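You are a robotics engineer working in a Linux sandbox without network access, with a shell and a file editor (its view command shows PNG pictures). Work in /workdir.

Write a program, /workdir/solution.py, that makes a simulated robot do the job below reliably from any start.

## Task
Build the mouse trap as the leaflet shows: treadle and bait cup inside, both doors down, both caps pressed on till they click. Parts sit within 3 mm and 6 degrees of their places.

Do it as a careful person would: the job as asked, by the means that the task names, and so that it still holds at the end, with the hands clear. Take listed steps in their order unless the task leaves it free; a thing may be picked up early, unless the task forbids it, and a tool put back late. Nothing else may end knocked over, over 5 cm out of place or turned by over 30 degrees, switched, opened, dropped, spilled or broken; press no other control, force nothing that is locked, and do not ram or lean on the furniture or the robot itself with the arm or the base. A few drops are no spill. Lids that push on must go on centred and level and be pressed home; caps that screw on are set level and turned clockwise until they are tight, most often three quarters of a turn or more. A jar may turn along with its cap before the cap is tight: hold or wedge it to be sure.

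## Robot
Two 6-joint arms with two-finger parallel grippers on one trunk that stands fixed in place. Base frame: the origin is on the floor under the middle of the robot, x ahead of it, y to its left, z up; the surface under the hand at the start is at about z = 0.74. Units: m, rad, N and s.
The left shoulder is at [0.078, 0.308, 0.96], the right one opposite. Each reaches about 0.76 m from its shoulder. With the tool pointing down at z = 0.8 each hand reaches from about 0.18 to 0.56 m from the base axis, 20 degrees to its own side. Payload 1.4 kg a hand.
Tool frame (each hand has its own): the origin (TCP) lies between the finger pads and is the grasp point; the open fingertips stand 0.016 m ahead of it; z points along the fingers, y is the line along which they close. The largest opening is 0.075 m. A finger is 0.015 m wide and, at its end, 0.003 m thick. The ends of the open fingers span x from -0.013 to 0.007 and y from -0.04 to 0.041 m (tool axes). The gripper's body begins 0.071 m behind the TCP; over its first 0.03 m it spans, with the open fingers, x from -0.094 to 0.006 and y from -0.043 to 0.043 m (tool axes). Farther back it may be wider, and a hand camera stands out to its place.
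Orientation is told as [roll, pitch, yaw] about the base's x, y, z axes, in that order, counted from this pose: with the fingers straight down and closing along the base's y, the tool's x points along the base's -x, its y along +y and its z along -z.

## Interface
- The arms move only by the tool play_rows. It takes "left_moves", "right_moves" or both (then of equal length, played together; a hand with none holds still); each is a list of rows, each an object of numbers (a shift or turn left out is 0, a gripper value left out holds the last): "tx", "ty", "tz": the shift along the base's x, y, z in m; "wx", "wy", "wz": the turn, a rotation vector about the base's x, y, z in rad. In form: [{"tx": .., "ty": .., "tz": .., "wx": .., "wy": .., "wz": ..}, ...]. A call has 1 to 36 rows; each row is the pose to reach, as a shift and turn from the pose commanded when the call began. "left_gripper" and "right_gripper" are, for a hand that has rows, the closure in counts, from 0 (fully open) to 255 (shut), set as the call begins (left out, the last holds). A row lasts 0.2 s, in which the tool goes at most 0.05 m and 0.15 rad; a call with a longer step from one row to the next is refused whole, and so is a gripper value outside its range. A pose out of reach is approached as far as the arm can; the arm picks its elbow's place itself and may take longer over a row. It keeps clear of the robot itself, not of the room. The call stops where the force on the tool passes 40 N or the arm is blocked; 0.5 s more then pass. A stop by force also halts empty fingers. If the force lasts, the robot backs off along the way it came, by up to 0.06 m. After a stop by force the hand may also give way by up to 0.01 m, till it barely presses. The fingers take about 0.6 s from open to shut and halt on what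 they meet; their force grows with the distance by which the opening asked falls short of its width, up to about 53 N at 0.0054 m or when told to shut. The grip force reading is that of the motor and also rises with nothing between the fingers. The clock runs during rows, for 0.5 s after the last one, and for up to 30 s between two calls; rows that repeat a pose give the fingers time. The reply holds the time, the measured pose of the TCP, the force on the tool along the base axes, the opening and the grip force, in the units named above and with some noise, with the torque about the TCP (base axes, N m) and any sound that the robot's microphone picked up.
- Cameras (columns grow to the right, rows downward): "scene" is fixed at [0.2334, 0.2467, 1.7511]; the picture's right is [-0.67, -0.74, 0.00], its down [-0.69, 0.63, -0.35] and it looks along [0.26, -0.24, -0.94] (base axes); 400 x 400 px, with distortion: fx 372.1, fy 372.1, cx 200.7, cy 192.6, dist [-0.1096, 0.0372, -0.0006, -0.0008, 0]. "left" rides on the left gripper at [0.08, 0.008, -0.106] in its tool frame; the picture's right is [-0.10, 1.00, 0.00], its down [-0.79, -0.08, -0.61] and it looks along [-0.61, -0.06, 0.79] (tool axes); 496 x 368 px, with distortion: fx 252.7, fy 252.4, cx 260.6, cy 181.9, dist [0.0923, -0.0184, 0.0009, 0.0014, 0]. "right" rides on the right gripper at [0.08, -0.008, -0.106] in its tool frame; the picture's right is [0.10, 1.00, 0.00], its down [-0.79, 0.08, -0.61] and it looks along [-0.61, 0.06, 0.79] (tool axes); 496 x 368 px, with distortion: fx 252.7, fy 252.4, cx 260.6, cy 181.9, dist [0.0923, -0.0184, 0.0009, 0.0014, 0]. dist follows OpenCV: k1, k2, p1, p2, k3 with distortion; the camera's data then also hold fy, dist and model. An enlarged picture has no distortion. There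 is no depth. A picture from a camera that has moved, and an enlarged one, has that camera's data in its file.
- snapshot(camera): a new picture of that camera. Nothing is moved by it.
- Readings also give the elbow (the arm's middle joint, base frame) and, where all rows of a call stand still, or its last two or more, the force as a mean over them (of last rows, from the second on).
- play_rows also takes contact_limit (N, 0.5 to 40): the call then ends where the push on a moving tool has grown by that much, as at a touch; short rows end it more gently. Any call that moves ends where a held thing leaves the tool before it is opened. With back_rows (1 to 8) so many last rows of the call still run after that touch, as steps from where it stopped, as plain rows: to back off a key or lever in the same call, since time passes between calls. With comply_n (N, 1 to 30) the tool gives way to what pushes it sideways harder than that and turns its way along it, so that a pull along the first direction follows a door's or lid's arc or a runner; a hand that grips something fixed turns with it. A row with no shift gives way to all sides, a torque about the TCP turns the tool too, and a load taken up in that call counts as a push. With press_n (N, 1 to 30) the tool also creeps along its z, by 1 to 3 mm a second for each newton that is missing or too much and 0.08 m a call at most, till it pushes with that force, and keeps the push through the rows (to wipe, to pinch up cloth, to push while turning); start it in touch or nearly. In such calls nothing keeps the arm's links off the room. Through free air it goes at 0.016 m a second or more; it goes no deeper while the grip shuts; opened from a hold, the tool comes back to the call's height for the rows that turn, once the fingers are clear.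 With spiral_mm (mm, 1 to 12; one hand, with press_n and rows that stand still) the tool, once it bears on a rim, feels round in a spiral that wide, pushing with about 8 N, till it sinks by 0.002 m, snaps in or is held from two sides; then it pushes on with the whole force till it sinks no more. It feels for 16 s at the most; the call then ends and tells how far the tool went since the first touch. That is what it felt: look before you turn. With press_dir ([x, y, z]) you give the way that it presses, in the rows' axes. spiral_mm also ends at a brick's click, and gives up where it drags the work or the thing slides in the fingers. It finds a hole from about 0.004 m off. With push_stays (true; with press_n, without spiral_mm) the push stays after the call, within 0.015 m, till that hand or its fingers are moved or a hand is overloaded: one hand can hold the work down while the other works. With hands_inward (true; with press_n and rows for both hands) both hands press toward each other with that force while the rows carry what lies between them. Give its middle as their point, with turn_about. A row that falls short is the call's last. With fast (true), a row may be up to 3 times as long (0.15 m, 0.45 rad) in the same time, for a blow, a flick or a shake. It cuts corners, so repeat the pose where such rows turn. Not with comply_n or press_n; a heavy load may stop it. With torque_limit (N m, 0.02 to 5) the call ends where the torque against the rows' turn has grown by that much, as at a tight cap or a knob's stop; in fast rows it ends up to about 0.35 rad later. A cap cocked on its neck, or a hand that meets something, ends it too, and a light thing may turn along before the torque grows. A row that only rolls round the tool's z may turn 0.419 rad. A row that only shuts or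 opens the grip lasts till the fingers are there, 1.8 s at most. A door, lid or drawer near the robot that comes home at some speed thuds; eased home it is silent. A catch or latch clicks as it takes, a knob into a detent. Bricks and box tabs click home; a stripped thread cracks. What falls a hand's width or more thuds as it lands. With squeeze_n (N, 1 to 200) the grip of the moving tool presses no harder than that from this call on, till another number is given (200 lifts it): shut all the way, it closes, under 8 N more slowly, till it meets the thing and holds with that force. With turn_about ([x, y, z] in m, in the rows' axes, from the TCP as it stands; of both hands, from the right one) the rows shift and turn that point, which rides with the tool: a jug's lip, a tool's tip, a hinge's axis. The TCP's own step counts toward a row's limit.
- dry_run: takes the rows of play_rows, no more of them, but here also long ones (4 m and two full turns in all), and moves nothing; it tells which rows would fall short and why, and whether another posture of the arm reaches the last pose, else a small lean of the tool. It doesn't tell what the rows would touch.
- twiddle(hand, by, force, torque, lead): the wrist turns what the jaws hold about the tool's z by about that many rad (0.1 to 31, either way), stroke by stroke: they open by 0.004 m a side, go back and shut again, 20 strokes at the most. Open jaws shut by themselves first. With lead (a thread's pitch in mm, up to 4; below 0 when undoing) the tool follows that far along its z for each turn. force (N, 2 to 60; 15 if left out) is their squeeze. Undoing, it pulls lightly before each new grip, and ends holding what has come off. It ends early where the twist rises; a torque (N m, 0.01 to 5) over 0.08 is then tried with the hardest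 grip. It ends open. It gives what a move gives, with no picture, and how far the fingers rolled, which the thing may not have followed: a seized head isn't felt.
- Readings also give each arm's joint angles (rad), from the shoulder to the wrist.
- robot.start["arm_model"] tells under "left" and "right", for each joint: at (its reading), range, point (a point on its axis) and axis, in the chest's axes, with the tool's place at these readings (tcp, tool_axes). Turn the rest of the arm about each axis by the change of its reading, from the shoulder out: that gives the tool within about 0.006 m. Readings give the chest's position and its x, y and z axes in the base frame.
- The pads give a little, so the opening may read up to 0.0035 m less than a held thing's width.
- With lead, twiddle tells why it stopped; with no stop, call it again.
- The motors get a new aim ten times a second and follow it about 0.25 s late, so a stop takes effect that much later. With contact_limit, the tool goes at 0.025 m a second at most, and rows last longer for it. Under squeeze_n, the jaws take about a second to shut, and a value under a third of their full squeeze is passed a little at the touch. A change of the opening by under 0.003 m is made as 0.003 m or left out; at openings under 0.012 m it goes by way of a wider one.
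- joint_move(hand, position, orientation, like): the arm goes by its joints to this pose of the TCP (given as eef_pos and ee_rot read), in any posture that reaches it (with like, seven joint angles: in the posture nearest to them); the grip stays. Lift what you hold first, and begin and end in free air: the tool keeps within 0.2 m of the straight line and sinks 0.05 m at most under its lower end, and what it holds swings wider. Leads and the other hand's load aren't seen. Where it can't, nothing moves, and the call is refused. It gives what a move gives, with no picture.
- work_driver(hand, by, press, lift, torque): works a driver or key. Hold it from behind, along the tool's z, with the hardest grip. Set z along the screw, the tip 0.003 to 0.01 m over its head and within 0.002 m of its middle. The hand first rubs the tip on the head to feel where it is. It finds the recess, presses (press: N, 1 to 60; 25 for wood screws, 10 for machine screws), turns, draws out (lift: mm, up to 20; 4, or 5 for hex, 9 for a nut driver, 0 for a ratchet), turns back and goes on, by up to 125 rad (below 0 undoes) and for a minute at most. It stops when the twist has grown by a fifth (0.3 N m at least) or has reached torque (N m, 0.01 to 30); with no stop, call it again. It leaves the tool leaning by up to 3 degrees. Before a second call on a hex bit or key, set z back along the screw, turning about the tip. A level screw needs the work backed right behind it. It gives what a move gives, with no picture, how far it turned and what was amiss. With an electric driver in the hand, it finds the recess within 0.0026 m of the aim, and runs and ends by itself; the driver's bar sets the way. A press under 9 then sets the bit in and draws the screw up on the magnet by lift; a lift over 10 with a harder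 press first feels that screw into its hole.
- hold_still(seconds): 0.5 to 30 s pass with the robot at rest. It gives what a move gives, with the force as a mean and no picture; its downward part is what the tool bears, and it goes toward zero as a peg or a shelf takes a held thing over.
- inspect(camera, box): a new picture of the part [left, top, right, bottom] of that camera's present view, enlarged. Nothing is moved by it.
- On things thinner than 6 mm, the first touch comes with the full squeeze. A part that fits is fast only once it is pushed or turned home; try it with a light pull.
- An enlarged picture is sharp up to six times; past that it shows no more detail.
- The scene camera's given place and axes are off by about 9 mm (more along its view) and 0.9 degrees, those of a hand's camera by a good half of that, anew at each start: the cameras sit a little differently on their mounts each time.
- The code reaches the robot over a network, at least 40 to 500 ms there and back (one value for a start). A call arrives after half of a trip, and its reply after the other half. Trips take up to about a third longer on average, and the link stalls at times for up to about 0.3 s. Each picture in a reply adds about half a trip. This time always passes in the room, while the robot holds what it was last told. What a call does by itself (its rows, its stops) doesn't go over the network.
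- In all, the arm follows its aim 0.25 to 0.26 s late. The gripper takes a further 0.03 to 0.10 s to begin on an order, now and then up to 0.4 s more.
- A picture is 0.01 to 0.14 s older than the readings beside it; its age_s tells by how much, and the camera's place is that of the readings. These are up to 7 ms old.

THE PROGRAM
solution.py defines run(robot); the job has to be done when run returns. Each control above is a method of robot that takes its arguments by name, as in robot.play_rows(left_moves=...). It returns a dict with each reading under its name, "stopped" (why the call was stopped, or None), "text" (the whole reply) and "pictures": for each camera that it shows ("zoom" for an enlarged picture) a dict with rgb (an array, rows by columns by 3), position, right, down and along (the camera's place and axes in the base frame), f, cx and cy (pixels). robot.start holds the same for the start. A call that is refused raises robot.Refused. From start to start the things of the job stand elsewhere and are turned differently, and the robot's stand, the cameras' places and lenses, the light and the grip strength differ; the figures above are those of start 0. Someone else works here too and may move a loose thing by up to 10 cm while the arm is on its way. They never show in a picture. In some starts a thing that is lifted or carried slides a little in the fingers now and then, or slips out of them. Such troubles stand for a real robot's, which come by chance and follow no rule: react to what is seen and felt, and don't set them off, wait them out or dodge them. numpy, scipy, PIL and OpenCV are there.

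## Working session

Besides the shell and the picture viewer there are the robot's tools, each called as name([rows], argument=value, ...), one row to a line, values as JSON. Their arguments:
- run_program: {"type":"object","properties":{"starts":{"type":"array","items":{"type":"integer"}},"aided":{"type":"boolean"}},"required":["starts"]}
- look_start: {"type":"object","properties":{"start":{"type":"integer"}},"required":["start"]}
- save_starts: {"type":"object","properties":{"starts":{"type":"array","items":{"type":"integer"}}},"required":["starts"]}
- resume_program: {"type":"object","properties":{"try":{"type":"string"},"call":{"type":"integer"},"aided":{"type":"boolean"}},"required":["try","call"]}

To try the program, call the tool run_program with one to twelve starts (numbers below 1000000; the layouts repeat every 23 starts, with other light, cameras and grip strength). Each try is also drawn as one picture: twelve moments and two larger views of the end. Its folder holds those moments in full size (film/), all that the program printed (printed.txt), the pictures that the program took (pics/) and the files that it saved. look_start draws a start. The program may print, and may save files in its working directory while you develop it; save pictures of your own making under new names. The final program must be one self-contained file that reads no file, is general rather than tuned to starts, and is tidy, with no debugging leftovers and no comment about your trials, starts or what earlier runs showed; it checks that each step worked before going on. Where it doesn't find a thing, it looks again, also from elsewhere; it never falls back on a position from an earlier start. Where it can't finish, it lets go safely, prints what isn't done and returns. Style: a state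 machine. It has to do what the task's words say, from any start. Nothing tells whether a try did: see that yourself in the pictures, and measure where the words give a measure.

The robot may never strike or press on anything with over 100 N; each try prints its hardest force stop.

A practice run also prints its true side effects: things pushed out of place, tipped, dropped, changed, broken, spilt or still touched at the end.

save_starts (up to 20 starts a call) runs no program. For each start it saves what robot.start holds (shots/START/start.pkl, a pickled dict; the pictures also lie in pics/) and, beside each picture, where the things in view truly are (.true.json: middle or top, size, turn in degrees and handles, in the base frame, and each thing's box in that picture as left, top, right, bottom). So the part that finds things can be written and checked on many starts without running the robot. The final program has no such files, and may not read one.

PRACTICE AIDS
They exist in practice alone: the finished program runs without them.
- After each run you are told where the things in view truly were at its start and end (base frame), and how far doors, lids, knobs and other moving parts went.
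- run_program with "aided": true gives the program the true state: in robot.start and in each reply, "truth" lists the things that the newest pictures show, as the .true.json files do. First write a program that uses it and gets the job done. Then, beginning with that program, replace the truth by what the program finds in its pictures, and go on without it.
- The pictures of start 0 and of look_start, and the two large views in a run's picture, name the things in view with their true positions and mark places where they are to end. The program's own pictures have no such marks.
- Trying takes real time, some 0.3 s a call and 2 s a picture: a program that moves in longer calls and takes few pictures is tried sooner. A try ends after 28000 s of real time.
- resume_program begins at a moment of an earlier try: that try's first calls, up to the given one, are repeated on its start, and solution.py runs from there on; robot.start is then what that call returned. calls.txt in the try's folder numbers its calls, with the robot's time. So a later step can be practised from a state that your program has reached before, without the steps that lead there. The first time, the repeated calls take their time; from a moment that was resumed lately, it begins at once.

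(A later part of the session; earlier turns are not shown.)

```bash
cd /workdir; ls; ls dev src runs | head -150; wc -l src/*.py; cat dev/build.sh
```

```text
dev
pics
runs
shots
solution.py
src
start0
dev:
build.sh
cal.pkl
cl.py
col.py
dbg.py
ed.py
fr.py
hook.py
lay.png
lay.py
lib.py
mos.py
o.png
o2.png
old
ov.py
prep.py
rp.py
sv
t1.py
t2.py
t3.py
t4.py
t5.py
t6.py
t7.py
trace.py
wl.py
x1.py
x2.py
x3.py
x4.py
x5.py
xh.py

runs:
003_start8
004_start0
005_start0
006_start0
006_start14
006_start17
006_start22
007_start0
008_start13
008_start3
009_start23
009_start24
009_start25
009_start26
009_start27
009_start28
009_start29
009_start30
009_start31
009_start32
009_start33
009_start34
010_start35
010_start36
010_start37
010_start38
010_start39
010_start40
010_start41
010_start42
010_start43
010_start44
010_start45
011_start23
011_start33
012_start23
012_start33
013_start23
013_start28
013_start33
013_start37
014_start23
014_start33
015_start33
016_start23
016_start33

src:
a_geo.py
b_shape.py
c_vis.py
d_rig.py
e_kinds.py
f_find.py
g_world.py
h_plan.py
i_eyes.py
j_job.py
   171 src/a_geo.py
   313 src/b_shape.py
   229 src/c_vis.py
   217 src/d_rig.py
   111 src/e_kinds.py
   177 src/f_find.py
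   119 src/g_world.py
   243 src/h_plan.py
   194 src/i_eyes.py
   318 src/j_job.py
  2092 total
#!/bin/bash
# build.sh final | dev | <experiment file>
cd /workdir
case "$1" in
 final) cat src/*.py > solution.py;;
 dev) cat src/*.py dev/hook.py dev/trace.py > solution.py;;
 *) cat src/*.py "$1" dev/hook.py > solution.py;;
esac
python -c "import ast;ast.parse(open('solution.py').read())" && wc -l solution.py
```

```bash
cd /workdir; cat src/a_geo.py src/b_shape.py src/c_vis.py
```

```text
"""Builds the mouse trap of the leaflet with two arms.

Every thing has a small solid model. The scene camera finds the things, the hand cameras measure them by
laying the models' edges on the pictures, and views of the board calibrate both arms as the work goes on.
A state machine plans each step, carries it out under the hand's camera and checks it before the next.
"""
from functools import lru_cache

import cv2
import numpy as np
from scipy.spatial import ConvexHull
from scipy.spatial.transform import Rotation

MM = 1e-3
DEG = np.pi / 180
TABLE_Z = 0.74


# ---------------------------------------------------------------- poses

def unit(v):
    return v / np.maximum(np.linalg.norm(v, axis=-1, keepdims=True), 1e-12)


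def turn(axis, angle):
    """Pose (or stack of poses) that turns about axis 0, 1 or 2."""
    c, s = np.cos(angle), np.sin(angle)
    i, j = (axis + 1) % 3, (axis + 2) % 3
    T = np.zeros(np.shape(angle) + (4, 4))
    T[..., axis, axis] = T[..., 3, 3] = 1
    T[..., i, i], T[..., i, j], T[..., j, i], T[..., j, j] = c, -s, s, c
    return T


def shift(x=0.0, y=0.0, z=0.0):
    T = np.eye(4)
    T[:3, 3] = x, y, z
    return T


def pose(R, p=(0, 0, 0)):
    T = shift(*p)
    T[:3, :3] = R
    return T


def flat(x, y, z, yaw):
    return shift(x, y, z) @ turn(2, yaw)


def yaw_of(T):
    return np.arctan2(T[1, 0] - T[0, 1], T[0, 0] + T[1, 1])


def inv(T):
    return pose(T[:3, :3].T, -T[:3, :3].T @ T[:3, 3])


def apply(T, points):
    return np.asarray(points) @ T[:3, :3].T + T[:3, 3]


def exp6(d):
    return pose(Rotation.from_rotvec(d[3:]).as_matrix(), d[:3])


def log6(T):
    return np.r_[T[:3, 3], Rotation.from_matrix(T[:3, :3]).as_rotvec()]


def gap(A, B):
    """Distance and angle between two poses."""
    d = log6(inv(A) @ B)
    return np.linalg.norm(d[:3]), np.linalg.norm(d[3:])


def blend(A, B, share):
    return A @ exp6(share * log6(inv(A) @ B))


def carried(T):
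    """Matrix that takes a small motion told in frame T into T's parent frame."""
    R, A = T[:3, :3], np.zeros((6, 6))
    A[:3, :3] = A[3:, 3:] = R
    A[:3, 3:] = np.cross(T[:3, 3], R.T).T
    return A


def belief(mm, degrees):
    """Information matrix of a pose from its uncertainty along and about its own axes."""
    return np.diag(1 / np.r_[np.ones(3) * mm * MM, np.ones(3) * degrees * DEG] ** 2)


# ---------------------------------------------------------------- arm kinematics

SIDE = {"left": 1.0, "right": -1.0}
DOWN = turn(1, np.pi)
LOW = np.array([-2.583, -1.536, 0.035, -1.536, 0.035, -2.059])
HIGH = np.array([3.019, 2.059, 3.054, 1.536, 3.107, 2.059])
UPPER_ARM, FOREARM, WRIST, TOOL = 0.264, (-0.06, 0, 0.245), 0.074, (0.044, 0, 0.1663)


def arm_base(name):
    return np.array([0.06, 0.3 * SIDE[name], 0.96])


def links(name, q):
    """Frames of the shoulder, elbow, both wrist joints and the tool."""
    s = SIDE[name]
    shoulder = shift(*arm_base(name)) @ turn(2, -s * q[..., 0]) @ shift(0.02) @ turn(1, q[..., 1])
    elbow = shoulder @ shift(z=UPPER_ARM) @ turn(1, q[..., 2])
    pitch = elbow @ shift(*FOREARM) @ turn(1, q[..., 3])
    swing = pitch @ shift(z=WRIST) @ turn(0, s * (np.pi / 2 - q[..., 4]))
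    return shoulder, elbow, pitch, swing, swing @ turn(2, -s * q[..., 5]) @ shift(*TOOL)


def forward(name, q):
    return links(name, q)[-1]


def inverse(name, T):
    """Joint angles for a tool pose or a stack of them; not a number where it is out of reach."""
    s, R = SIDE[name], T[..., :3, :3]
    w = T[..., :3, 3] - R @ TOOL - arm_base(name)
    heading = np.arctan2(w[..., 1], w[..., 0])
    R = turn(2, -heading)[..., :3, :3] @ R
    swing = np.arcsin(np.clip(-R[..., 1, 2], -1, 1))
    pitch = np.arctan2(R[..., 0, 2], R[..., 2, 2]) % (2 * np.pi)
    R = (turn(0, -swing) @ turn(1, -pitch))[..., :3, :3] @ R
    out, up = np.hypot(w[..., 0], w[..., 1]) - 0.02 - WRIST * np.sin(pitch), w[..., 2] - WRIST * np.cos(pitch)
    fore = np.linalg.norm(FOREARM)
    c = (out ** 2 + up ** 2 - UPPER_ARM ** 2 - fore ** 2) / (2 * UPPER_ARM * fore)
    bend = np.where(np.abs(c) <= 1, np.arccos(np.clip(c, -1, 1)), np.nan)
    shoulder = np.arctan2(out, up) - np.arctan2(fore * np.sin(bend), UPPER_ARM + fore * c)
    elbow = bend + np.arctan2(-FOREARM[0], FOREARM[2])
    return np.stack([-s * heading, shoulder, elbow, pitch - shoulder - elbow, np.pi / 2 - s * swing,
                     -s * np.arctan2(R[..., 1, 0], R[..., 0, 0])], -1)


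def within_limits(q, spare, elbow):
    return (q > LOW + spare).all(-1) & (q < HIGH - spare).all(-1) & (q[..., 2] > elbow)


def gravity_load(name, q):
    """Torque of the arm's weight on each joint, in N m."""
    frames = links(name, q)[:4]
    centres = [apply(T, c) for T, c in zip(frames, [(0, 0, 0.13), (-0.05, 0, 0.12), (0, 0, 0.05), (0, 0, 0.06)])]
    axes = [T[:3, 1] for T in frames[:3]] + [-SIDE[name] * frames[3][:3, 0]]
    load = np.zeros(6)
    for j, (T, axis) in enumerate(zip(frames, axes)):
        arm = sum(weight * (c - T[:3, 3]) for weight, c in zip((14.4, 9.6, 7.8, 7.4)[j:], centres[j:]))
        load[j + 1] = arm[0] * axis[1] - arm[1] * axis[0]
    return load


def tool_pose(p, yaw=0.0, lean=0.0):
    """The tool at p, its camera behind it as seen along yaw, its fingers leaning ahead by lean."""
    return flat(*p, yaw) @ turn(1, -lean) @ DOWN


# Balls that cover the arm: frame (as in links), centre and radius.
BALLS = ([(0, (0, 0, z), 0.046) for z in (0, 0.07, 0.14, 0.2, 0.264)]
         + [(1, (-0.06, 0, z), 0.046) for z in (0.01, 0.07, 0.13, 0.19, 0.245)] + [(3, (0, 0, 0), 0.046)]
         + [(4, (-0.044, 0, -0.115), 0.04), (4, (-0.065, 0, -0.07), 0.055), (4, (-0.02, 0, -0.07), 0.055),
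            (4, (-0.01, 0, -0.02), 0.048), (4, (0.085, 0, -0.117), 0.03)])
RADII, ARM_BALLS = np.array([radius for _, _, radius in BALLS]), 11


def balls(name, q):
    frames = links(name, q)
    return np.stack([frames[k][..., :3, :3] @ centre + frames[k][..., :3, 3] for k, centre, _ in BALLS], -2)

# ---------------------------------------------------------------- solid models

# Directions in log colour in which a material stands out from wood and table.
PLAIN, GREY, BLACK = (0, 0, 0), (-0.7, 0, 0.7), (-0.6, -0.6, -0.6)
GREEN, YELLOW, RED = (-0.7, 0.7, 0), (0.3, 0.5, -0.8), (0.7, -0.7, 0)
X, Y, Z = np.eye(3)
WIRE = 2


class Shape:
    """Convex solids, for hiding and clearance, and points along their edges. It is built in mm."""

    def __init__(self, step=3.0, cue=PLAIN):
        self.step, self.cue = step, cue
        self.solids, self.corners, self.rows, self.ribs = [], [], [], []

    def solid(self, points):
        """Adds a solid and returns its edges as (end, end, normal, normal)."""
        hull = ConvexHull(np.array(points, float))
        N = hull.equations
        self.solids.append(N[np.unique(N.round(4) + 0.0, axis=0, return_index=True)[1]] * [1, 1, 1, MM])
        self.corners.append(hull.points[hull.vertices] * MM)
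        edges = [(*hull.points[np.intersect1d(hull.simplices[i], hull.simplices[j])], N[i, :3], N[j, :3])
                 for i, near in enumerate(hull.neighbors) for j in near if j > i and N[i, :3] @ N[j, :3] < 0.999]
        self.ribs += [np.linspace(a, b, int(np.linalg.norm(b - a) / 4) + 2) * MM for a, b, _, _ in edges]
        return edges

    def mark(self, p, tangent, n1, n2, radius, limb, weight, hole=False):
        one = np.ones((len(p), 1))
        self.rows.append(np.hstack([p * MM, one * tangent, one * n1, one * n2,
                                    one * [radius * MM, limb, weight, hole], one * self.cue]))

    def edge(self, a, b, n1, n2, radius=0.0, weight=1.0, limb=0):
        a, b, n1, n2 = (np.array(v, float) for v in (a, b, n1, n2))
        count = max(1, int(np.linalg.norm(b - a) / self.step + 0.37))
        points = a + (np.arange(count)[:, None] + 0.5) / count * (b - a)
        self.mark(points - radius * (n1 + n2) / (1 + n1 @ n2), unit(b - a), n1, n2, radius, limb, weight)

    def block(self, points, radius=0.0, weight=1.0):
        for edge in self.solid(points):
            if weight:
                self.edge(*edge, radius, weight)

    def box(self, xs, ys, zs, radius=0.0, weight=1.0):
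        self.block([(x, y, z) for x in xs for y in ys for z in zs], radius, weight)

    def circle(self, centre, axis, radius, n1=(-1, 0), n2=(0, 1)):
        """n1 and n2 are the normals of its two faces as (outward, along the axis); left out, it is a hole."""
        count = max(12, int(2 * np.pi * radius / self.step))
        a = (np.arange(count)[:, None] + 0.5) * 2 * np.pi / count
        out = np.cos(a) * np.roll(axis, 1) + np.sin(a) * np.roll(axis, 2)
        m1, m2 = (unit(n[0] * out + n[1] * axis) for n in (n1, n2))
        self.mark(centre + radius * out, np.cross(axis, out), m1, m2, 0, 0, 1, hole=n1[0] < 0)

    def rod(self, a, b, radius, weight=1.0):
        for side in (-1, 1):
            self.edge(a, b, np.zeros(3), np.zeros(3), radius, weight, side)

    def wire(self, a, b, across):
        """A thin wire of a mesh, seen as one line. across points to the next wire."""
        self.edge(a, b, across, np.zeros(3), 0, 0.5, WIRE)

    def lathe(self, foot, axis, profile, solid=True, seen=True):
        """A convex turned body; profile lists (radius, height) from the foot up."""
        a = np.arange(12)[:, None] * np.pi / 6
        out = np.cos(a) * np.roll(axis, 1) + np.sin(a) * np.roll(axis, 2)
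        if solid:
            self.solid(np.vstack([foot + h * axis + r * out for r, h in profile]))
        normals = [(0, -1)] + [(h1 - h0, r0 - r1) for (r0, h0), (r1, h1) in zip(profile, profile[1:])] + [(0, 1)]
        for k, (r, h) in enumerate(profile if seen else []):
            self.circle(foot + h * axis, axis, r, normals[k], normals[k + 1])
            if k and profile[k - 1][0] == r:
                self.rod(foot + profile[k - 1][1] * axis, foot + h * axis, r)

    def done(self, depth=0.1):
        """Packs the solids and drops the edges that lie inside the body or in a flat face of it.

        The shape hides its own edges only from that depth under its surface on.
        """
        self.depth = depth * MM
        if self.solids:
            self.planes = np.vstack(self.solids)
            self.first = np.cumsum([0] + [len(s) for s in self.solids[:-1]])
            ribs = np.vstack(self.ribs)
            self.skin = ribs[np.unique(np.rint(ribs / (2.5 * MM)), axis=0, return_index=True)[1]]
            self.hull = np.vstack(self.corners)
            self.low, self.high = self.hull.min(0), self.hull.max(0)
            self.middle, self.size = (self.low + self.high) / 2, np.linalg.norm(self.high - self.low)
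        if len(self.rows):
            E = np.vstack(self.rows)
            if self.solids and depth < 1:
                n1, n2 = E[:, 6:9], E[:, 9:12]
                sharp = E[:, :3] + E[:, 12:13] * (n1 + n2) / (1 + (n1 * n2).sum(1, keepdims=True))
                a, b, c = (self.distance(sharp + 0.15 * MM * d) < 0 for d in (n1 - n2, n2 - n1, n1 + n2))
                E = E[(E[:, 13] != 0) | (E[:, 15] != 0) | ~(a | b | c) | (c & (a != b))]
            self.rows = E
            self.points, self.tangent, self.n1, self.n2 = E[:, :3], E[:, 3:6], E[:, 6:9], E[:, 9:12]
            self.radius, self.limb, self.weight, self.cues = E[:, 12:13], E[:, 13], E[:, 14], E[:, 16:19]
            self.one_colour = len(np.unique(self.cues, axis=0)) == 1
        return self

    def distance(self, points):
        """A lower bound of each point's distance from the solids; below 0 inside."""
        return np.maximum.reduceat(points @ self.planes[:, :3].T + self.planes[:, 3], self.first, axis=1).min(1)

    def hides(self, eye, points, grow=0.0):
        """Which points this shape, grown a little, hides from the eye."""
        if not len(points):
            return np.zeros(0, bool)
        rate = (points - eye) @ self.planes[:, :3].T
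        rate[np.abs(rate) < 1e-12] = 1e-12
        s = (grow - self.planes[:, :3] @ eye - self.planes[:, 3]) / rate
        enter = np.maximum.reduceat(np.where(rate < 0, s, 0), self.first, axis=1)
        leave = np.minimum.reduceat(np.where(rate > 0, s, 1), self.first, axis=1)
        return (enter < leave).any(1)

    def contour(self, eye):
        """The edge points as the eye sees them: place, facing it, on an outline, outward direction."""
        view = unit(eye - self.points)
        f1, f2 = (self.n1 * view).sum(1), (self.n2 * view).sum(1)
        side, mid = unit(np.cross(self.tangent, view)), unit(self.n1 + self.n2)
        side *= np.sign(np.where(self.limb != 0, self.limb, (side * mid).sum(1)))[:, None]
        rim = (np.abs(self.limb) == 1) | (f1 * f2 < 0)
        facing = np.where(self.limb == WIRE, np.abs((side * mid).sum(1)) > 0.33, rim | (np.maximum(f1, f2) > 0.03))
        return self.points + self.radius * np.where(rim[:, None], side, mid), facing, rim, side


def joined(bodies):
    """One shape made of (shape, pose) pairs."""
    s = Shape()
    for shape, T in bodies:
        s.solids += [planes @ inv(T) for planes in shape.solids]
        s.corners += [apply(T, corners) for corners in shape.corners]
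        s.ribs.append(apply(T, shape.skin))
        turned = [vectors @ T[:3, :3].T for vectors in (shape.tangent, shape.n1, shape.n2)]
        s.rows.append(np.hstack([apply(T, shape.points), *turned, shape.rows[:, 12:]])[shape.limb != WIRE])
    return s.done()


def apart(a, A, b, B, margin):
    """Whether shape a at pose A keeps that far from shape b at pose B."""
    T = inv(B) @ A
    if np.linalg.norm(apply(T, a.middle) - b.middle) > (a.size + b.size) / 2 + margin:
        return True
    for one, other, at in ((a, b, T), (b, a, inv(T))):
        P = apply(at, one.skin)
        P = P[((P > other.low - margin) & (P < other.high + margin)).all(1)]
        if len(P) and other.distance(P).min() < margin:
            return False
    return True


BOARD_TOP = 14.0
POST_Y, POST_TOP, GUIDE_X, FORK_X, RING_X = 43.0, 73.8, 78.8, -45.0, 38.0
AXLE_X, GUIDE_TOP, TUNNEL_TOP, MESH, PLATE_TOP = -22.0, 78.0, 60.0, 6.35, 3.4


def board_shape():
    """Origin in the middle of the top face, x towards the ring."""
    s = Shape(3.0)
    s.box((-110.4, 110.4), (-58.3, 58.3), (-BOARD_TOP, 0), 2.2, 0.7)
    for b in (-1, 1):
        s.cue = GREY
        s.lathe((0, b * POST_Y, 0), Z, [(2.95, 0), (2.95, POST_TOP - 0.8), (2, POST_TOP)])
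        s.block([(x, b * y, z) for x in (-60, 60)
                 for y, z in [(28.65, 0), (32.6, 0), (32.6, 9.1), (30.5, 9.1), (28.65, 4.8)]], weight=0.6)
        for a in (-1, 1):
            s.cue = GREY
            s.lathe((a * GUIDE_X, b * 44, 0), Z, [(2.8, 0), (2.8, 10.4), (1.6, 11.2)])
            s.cue = BLACK
            s.block([(FORK_X + a * x, b * y, z) for y in (19.85, 24.3)
                     for x, z in [(2.55, 0), (6.45, 0), (6.45, 9.1), (4.55, 9.1), (2.55, 4.95)]])
    s.lathe((RING_X, 0, 0), Z, [(16.4, 0), (16.4, 7)], solid=False)
    s.circle((RING_X, 0, 7), Z, 13.9)
    return s.done()


def treadle_shape():
    s = Shape(2.0, YELLOW)
< truncated lines 352-399 >
...   s = Shape(3.0, GREY)
    s.box((-1.05, 1.05), (-31, 31), (0, 88))
    s.cue = RED
    s.box((-5.95, 5.95), (-19.7, 19.7), (86.6, 102), 1.3)
    return s.done()


def handle_shape():
    s = Shape(2.5, GREY)
    s.box((-9, 9), (-53, 53), (0, PLATE_TOP))
    for b in (-1, 1):
        s.circle((0, b * POST_Y, PLATE_TOP), Z, 3.76)
        s.rod((0, b * 22, 5), (0, b * 22, 26.5), 1.9)
        s.lathe((0, b * 22, PLATE_TOP), Z, [(1.9, 0), (1.9, 28)], seen=False)
    s.cue = PLAIN
    s.lathe((0, -17, 31.9), Y, [(6.45, 0), (6.45, 34)])
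    return s.done()


def cap_shape():
    s = Shape(1.5, BLACK)
    s.lathe((0, 0, 0), Z, [(7.5, 0), (7.5, 13), (4, 16)])
    return s.done()


def rack_shape():
    """The part of the rack that is round one door, in that door's frame."""
    s = Shape()
    s.box((-28, 28), (-44, 44), (-6, 25), weight=0)
    return s.done()


def leaflet_shape():
    """The sheet leans back towards +y on a stand; the origin is under the middle of the two."""
    s = Shape(12.0)
    sheet = [(-210, -96.5, 2), (210, -96.5, 2), (210, 52, 263), (-210, 52, 263)]
    face = unit(np.array([0, -261, 148.5]))
    s.block([corner - depth * face for corner in sheet for depth in (0, 1)], weight=0)
    s.block([(x, y, z) for x in (-205, 205) for y, z in [(-90, 0), (55, 258), (96.5, 0)]], weight=0)
    for a, b in zip(sheet, sheet[1:] + sheet[:1]):
        s.edge(a, b, face, unit(np.cross(np.subtract(b, a), face)) - 0.9 * face)
    return s.done(depth=100)


def frame_shape():
    """The robot's cross bar, its mast and the feet of its arms, in the base frame."""
    s = Shape()
    s.box((-80, 161), (-435, 435), (797, 861), weight=0)
    s.box((-50, 10), (-30, 30), (861, 1500), weight=0)
    for b in (-1, 1):
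        s.lathe((60, b * 300, 861), Z, [(45, 0), (45, 130)], seen=False)
    return s.done()


def finger_outline(width):
    """The edges of both fingers that the hand's own camera sees, in the tool frame."""
    s = Shape(1.5, BLACK)
    w = width / MM / 2
    for b in (-1, 1):
        near = [(6.13, b * (w + 2.82), 15.7), (6.35, b * (w + 7.53), -11.1), (6.68, b * (w + 14.29), -28)]
        far = [(-4.68, b * w, 16.1), (-17.2, b * w, 2), (-32.63, b * (w + 1.05), -15)]
        for k in range(2):
            s.edge(near[k], near[k + 1], X, (-0.6, 0.8 * b, 0))
            s.edge(far[k], far[k + 1], -b * Y, unit(Z - X))
        s.edge((6, b * (w + 0.3), 16.41), (6, b * (w + 2.52), 16.41), X, Z, weight=3)
    return s.done()


@lru_cache(maxsize=None)
def gripper_of(opening, whole):
    s, w = Shape(), opening / 2
    levels = [(16.4, -4.7, 2.9), (-11, -29, 7.6), (-30, -50, 15.5), (-47, -86, 29), (-63, -90, 29)]
    for b in (-1, 1):
        for pair in zip(levels, levels[1:]):
            s.solid([(x, b * y, z) for z, far, thick in pair for x in (far, 6.5) for y in (w, w + thick)])
    s.box((-94, 7), (-50, 50), (-90, -56), weight=0)
    if whole:
        s.lathe((-44, 0, -195), Z, [(32, 0), (32, 105)], seen=False)
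        s.box((-20, 80), (-14, 14), (-123, -110), weight=0)
        s.solid([(88 + x, y, -117 + z) for y in (-21, 21) for x, z in [(17, 0), (-17, 0), (0, 17), (0, -17)]])
    return s.done()


def gripper_shape(width, whole=True):
    """Fingers and body in the tool frame; the whole of it also has the wrist and the camera."""
    return gripper_of(2 * round(width / MM / 2), whole)

# ---------------------------------------------------------------- measuring in pictures

def sample(image, uv):
    return cv2.remap(image, uv[..., 0].astype(np.float32), uv[..., 1].astype(np.float32), cv2.INTER_LINEAR,
                     borderMode=cv2.BORDER_REPLICATE)


class View:
    """A picture without distortion. T is the camera's pose as the robot reports it."""

    def __init__(self, picture):
        self.rgb, self.f = picture["rgb"], picture["f"]
        self.centre = np.array([picture["cx"], picture["cy"]]) - 0.5
        self.size = np.array(self.rgb.shape[1::-1])
        if "dist" in picture:
            K = np.array([[self.f, 0, self.centre[0]], [0, self.f, self.centre[1]], [0, 0, 1]])
            lens = K.copy()
            lens[1, 1] = picture["fy"]
            self.rgb = cv2.undistort(self.rgb, lens, np.array(picture["dist"], float), None, K)
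        u, _, vt = np.linalg.svd(np.array([picture["right"], picture["down"], picture["along"]]).T)
        self.T = pose(u @ vt, picture["position"])
        self.tone = np.sqrt(self.rgb.astype(np.float32) + 6)
        self.blind = np.zeros(self.rgb.shape[:2], np.uint8)
        self.cache = {}

    def pixels(self, points):
        return self.centre + self.f * points[..., :2] / np.maximum(points[..., 2:], 1e-3)

    def rays(self, uv):
        uv = np.asarray(uv, float)
        return np.concatenate([(uv - self.centre) / self.f, np.ones(uv.shape[:-1] + (1,))], -1)

    def shows(self, uv, margin=0):
        return (uv >= margin).all(-1) & (uv <= self.size - 1 - margin).all(-1)

    def tints(self, blur):
        """Redness, blueness and lightness of each pixel."""
        if ("tints", blur) not in self.cache:
            light = np.log(cv2.GaussianBlur(self.rgb.astype(np.float32), (0, 0), blur) + 8)
            self.cache["tints", blur] = cv2.transform(light, np.array([[3, -3, 0], [0, -3, 3], [1, 1, 1]]) / 3)
        return self.cache["tints", blur]

    def smooth(self, blur):
        if blur not in self.cache:
            self.cache[blur] = cv2.GaussianBlur(self.tone, (0, 0), blur)
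        return self.cache[blur]

    def field(self, blur):
        """Edge direction, as a doubled angle, times a strength that saturates."""
        if ("field", blur) not in self.cache:
            gx, gy = (cv2.Sobel(self.smooth(1.0), -1, 1 - k, k) / 8 for k in (0, 1))
            xx, yy, xy = (gx * gx).sum(2), (gy * gy).sum(2), (gx * gy).sum(2)
            F = np.dstack([xx - yy, 2 * xy]) / (xx + yy + 0.03)[..., None]
            self.cache["field", blur] = cv2.GaussianBlur(F, (0, 0), blur) * max(1.0, blur / 1.5)
        return self.cache["field", blur]


def outline(view, shape, T, screens=()):
    """The visible edge points of a shape at pose T in the camera's frame.

    screens lists (shape, pose, grow) of what may hide it. Returns each point's index, place in the shape,
    pixel, normal in the picture and the colour cue that holds across it.
    """
    eye = inv(T)[:3, 3]
    P, facing, rim, side = shape.contour(eye)
    C = apply(T, P)
    uv = view.pixels(C)
    i = np.flatnonzero(facing & (C[:, 2] > 0.02) & view.shows(uv, 3))
    i = i[view.blind[uv[i, 1].astype(int), uv[i, 0].astype(int)] == 0]
    sharp = P + shape.radius * (shape.n1 + shape.n2)
    if shape.solids:
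        i = i[~shape.hides(eye, sharp[i] + 0.5 * MM * unit(eye - sharp[i]), -shape.depth) | (shape.limb[i] == WIRE)]
    for other, at, grow in screens:
        back, rays = inv(at), unit(C[i])
        near = np.linalg.norm(np.cross(rays, apply(at, other.middle)), axis=1) < other.size / 2 + grow
        near[near] = other.hides(back[:3, 3], apply(back, C[i[near]] - (0.5 * MM + 2 * grow) * rays[near]), grow)
        i = i[~near]
    along = view.pixels(C[i] + 1e-4 * shape.tangent[i] @ T[:3, :3].T) - uv[i]
    long = np.linalg.norm(along, axis=1) > 0.25e-4 * view.f / C[i, 2]
    i, along = i[long], unit(along[long])
    normal = np.c_[along[:, 1], -along[:, 0]]
    outward = view.pixels(C[i] + 1e-4 * side[i] @ T[:3, :3].T) - uv[i]
    normal *= np.where((outward * normal).sum(1) < 0, -1, 1)[:, None]
    cue = shape.cues[i] * rim[i, None]
    if shape.one_colour and shape.solids:
        beside = sharp[i] + 0.7 * MM * side[i]
        cue[shape.hides(eye, beside + 0.3 * unit(beside - eye), 0.1 * MM - shape.depth)] = 0
    return i, P[i], uv[i], normal, cue


def crossings(view, uv, normal, cue, width, wire):
    """The four strongest edges or wires that cross each normal near its point: offsets in pixels and strengths."""
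    blur = 0.7 if width < 2 else 1.2 if width < 5 else 2.0
    step = max(0.5, blur / 2)
    count = int((2.5 * width + 1) / step) + 2
    s = step * np.arange(-count, count + 1)
    line, along = uv[:, None] + s[:, None] * normal[:, None], np.c_[-normal[:, 1], normal[:, 0]][:, None]
    a, b, c = (sample(view.smooth(blur), line + k * 1.5 * blur * along) for k in (-1, 0, 1))
    profile = (a + b + c) / 3
    slope = np.linalg.norm(profile[:, 2:] - profile[:, :-2], axis=2) / (2 * step)
    if wire.any():
        k = np.arange(1, 2 * count)
        left, right = (profile[wire][:, k] - profile[wire][:, np.clip(k + d, 0, 2 * count)] for d in (-4, 4))
        slope[wire] = np.sqrt(np.maximum((left * right).sum(2), 0)) / (4 * step)
    before, mid, after = slope[:, :-2], slope[:, 1:-1], slope[:, 2:]
    askew = np.linalg.norm(c - a, axis=2)[:, 2:-2] / (3 * blur)
    level = mid * max(blur, 1.0)
    power = level ** 2 / (level ** 2 + 0.15 ** 2) * (1 + 0.1 * np.minimum(level, 2)) / 1.2
    power *= (mid > before) & (mid >= after) & (askew < 0.6 * mid)
    change = np.log(profile[:, :-4] / profile[:, 4:])
    power *= np.clip(1 + 6 * (change * cue[:, None]).sum(2) / (np.linalg.norm(change, axis=2) + 0.01), 0.2, 1)
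    offset = s[2:-2] + step * np.clip(0.5 * (before - after) / np.minimum(before - 2 * mid + after, -1e-6), -0.5, 0.5)
    best = np.argsort(-power, axis=1)[:, :4]
    return np.take_along_axis(offset, best, 1), np.take_along_axis(power, best, 1)


def slopes(view, T, P, normal):
    """How each point moves along its normal with a small motion of the shape in its own frame."""
    C = apply(T, P)
    g = np.c_[normal, -(normal * C[:, :2]).sum(1) / C[:, 2]] * (view.f / C[:, 2:]) @ T[:3, :3]
    return np.c_[g, np.cross(P, g)]


class Match:
    """A fitted pose, its information matrix, the share of edge points that agree, and their number."""

    def __init__(self, T, information, quality, count):
        self.T, self.information, self.quality, self.count = T, information, quality, count


def fit(views, shape, T, prior, screens=(), widths=(4, 2.5, 1.5, 1), mean=None):
    """Moves pose T till the shape's edges lie on those of the pictures, held to mean by the prior."""
    mean = T if mean is None else mean
    for width in widths:
        found = []
        for view in views:
            i, P, uv, normal, cue = outline(view, shape, T, screens)
            if len(i):
                offset, power = crossings(view, uv, normal, cue, width, shape.limb[i] == WIRE)
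                found.append((view, P, normal, (uv * normal).sum(1)[:, None] + offset, power, shape.weight[i]))
        if not found:
            return Match(T, prior, 0.0, 0)
        for _ in range(5):
            H, b, agree, count = prior.copy(), -prior @ log6(inv(mean) @ T), 0.0, 0.0
            for view, P, normal, goal, power, weight in found:
                error = goal - (view.pixels(apply(T, P)) * normal).sum(1)[:, None]
                like = power * np.exp(-0.5 * (error / width) ** 2)
                share = like / (like.sum(1, keepdims=True) + 0.15) * weight[:, None] / (2 * width ** 2)
                J = slopes(view, T, P, normal)
                H += J.T @ (J * share.sum(1)[:, None])
                b += J.T @ (share * error).sum(1)
                agree += weight @ (power * np.exp(-0.5 * (error / 1.2) ** 2)).max(1)
                count += weight.sum()
            T = T @ exp6(np.linalg.solve(H, b))
    return Match(T, H, agree / count, count)


def window(image, low, high):
    """The part of an image between two pixels, black beyond its border."""
    M = np.array([[1, 0, -low[0]], [0, 1, -low[1]]], float)
    return cv2.warpAffine(image, M, (int(high[0] - low[0]), int(high[1] - low[1])), flags=cv2.INTER_NEAREST)


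def slide(view, shape, T, reach, screens=(), blur=2.0):
    """The best shift of a shape in the picture within reach pixels, and how well the edges agree there."""
    i, _, uv, n, _ = outline(view, shape, T, screens)
    if len(i) < 8:
        return np.zeros(2), 0.0
    reach, p = int(reach), np.rint(uv).astype(int)
    low, high, weight = p.min(0), p.max(0) + 1, shape.weight[i] / shape.weight[i].sum()
    kernel = np.zeros((high[1] - low[1], high[0] - low[0], 2), np.float32)
    np.add.at(kernel, (p[:, 1] - low[1], p[:, 0] - low[0]),
              np.c_[n[:, 0] ** 2 - n[:, 1] ** 2, 2 * n[:, 0] * n[:, 1]] * weight[:, None])
    score = cv2.matchTemplate(window(view.field(blur), low - reach, high + reach), kernel, cv2.TM_CCORR)
    _, best, _, at = cv2.minMaxLoc(score)
    return np.array(at, float) - reach, best


def swung(view, shape, T, offset):
    """Pose T swung about the camera so that the shape moves by offset in the picture."""
    uv = np.clip(view.pixels(apply(T, shape.points.mean(0))), 0, view.size)
    return exp6(np.r_[0, 0, 0, np.cross(unit(view.rays(uv)), unit(view.rays(uv + offset)))]) @ T


def glided(view, shape, T, offset, normal):
    """Pose T moved in the plane with that normal so that the shape moves by offset in the picture."""
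    middle = apply(T, shape.points.mean(0))
    ray = view.rays(view.pixels(middle) + offset)
    return shift(*(ray * (normal @ middle) / (normal @ ray) - middle)) @ T



def stitched(whole, tiles, scale=2.4):
    """One sharp view made of enlarged tiles, each brought to the exposure of the whole picture."""
    coarse = View(whole)
    big = dict(tiles[0], f=scale * coarse.f, cx=scale * whole["cx"] + 50, cy=scale * whole["cy"] + 50)
    size = tuple(int(scale * n) + 100 for n in coarse.size)

    def spread(rgb, f, cx, cy):
        k = big["f"] / f
        M = np.array([[k, 0, big["cx"] - 0.5 - k * (cx - 0.5)], [0, k, big["cy"] - 0.5 - k * (cy - 0.5)]])
        return cv2.warpAffine(rgb.astype(np.float32), M, size)

    ground = spread(coarse.rgb, coarse.f, whole["cx"], whole["cy"])
    total, weight = 1e-3 * ground, np.full(ground.shape[:2], 1e-3, np.float32)
    for tile in tiles:
        lens = tile["f"], tile["cx"], tile["cy"]
        fade = np.outer(*(np.minimum(np.arange(n), np.arange(n)[::-1]) for n in tile["rgb"].shape[:2]))
        rgb, fade = spread(tile["rgb"], *lens), spread(fade, *lens)
        a, b = (image[::4, ::4][fade[::4, ::4] > 0] for image in (ground, rgb))
        both = (np.minimum(a, b).min(1) > 20) & (np.maximum(a, b).max(1) < 240)
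        if both.any():
            total += fade[..., None] * cv2.transform(rgb, np.diag(np.median(a[both] / b[both], axis=0)))
            weight += fade
    view = View(dict(big, rgb=np.clip(total / weight[..., None], 0, 255).astype(np.uint8)))
    view.blind[weight < 1] = 1
    return view


def silhouette(view, solids, T, low=(0, 0), size=None):
    """Mask of solids, given by their corners, at pose T in the camera's frame, in a window that begins at low."""
    mask = np.zeros((view.size if size is None else size)[::-1], np.uint8)
    for corners in solids:
        C = apply(T, corners)
        if C[:, 2].max() > 0.01:
            uv = np.clip(view.pixels(C) - low, -2e4, 2e4)
            cv2.fillConvexPoly(mask, cv2.convexHull(np.rint(8 * uv).astype(np.int32)), 1, 8, 3)
    return mask
```

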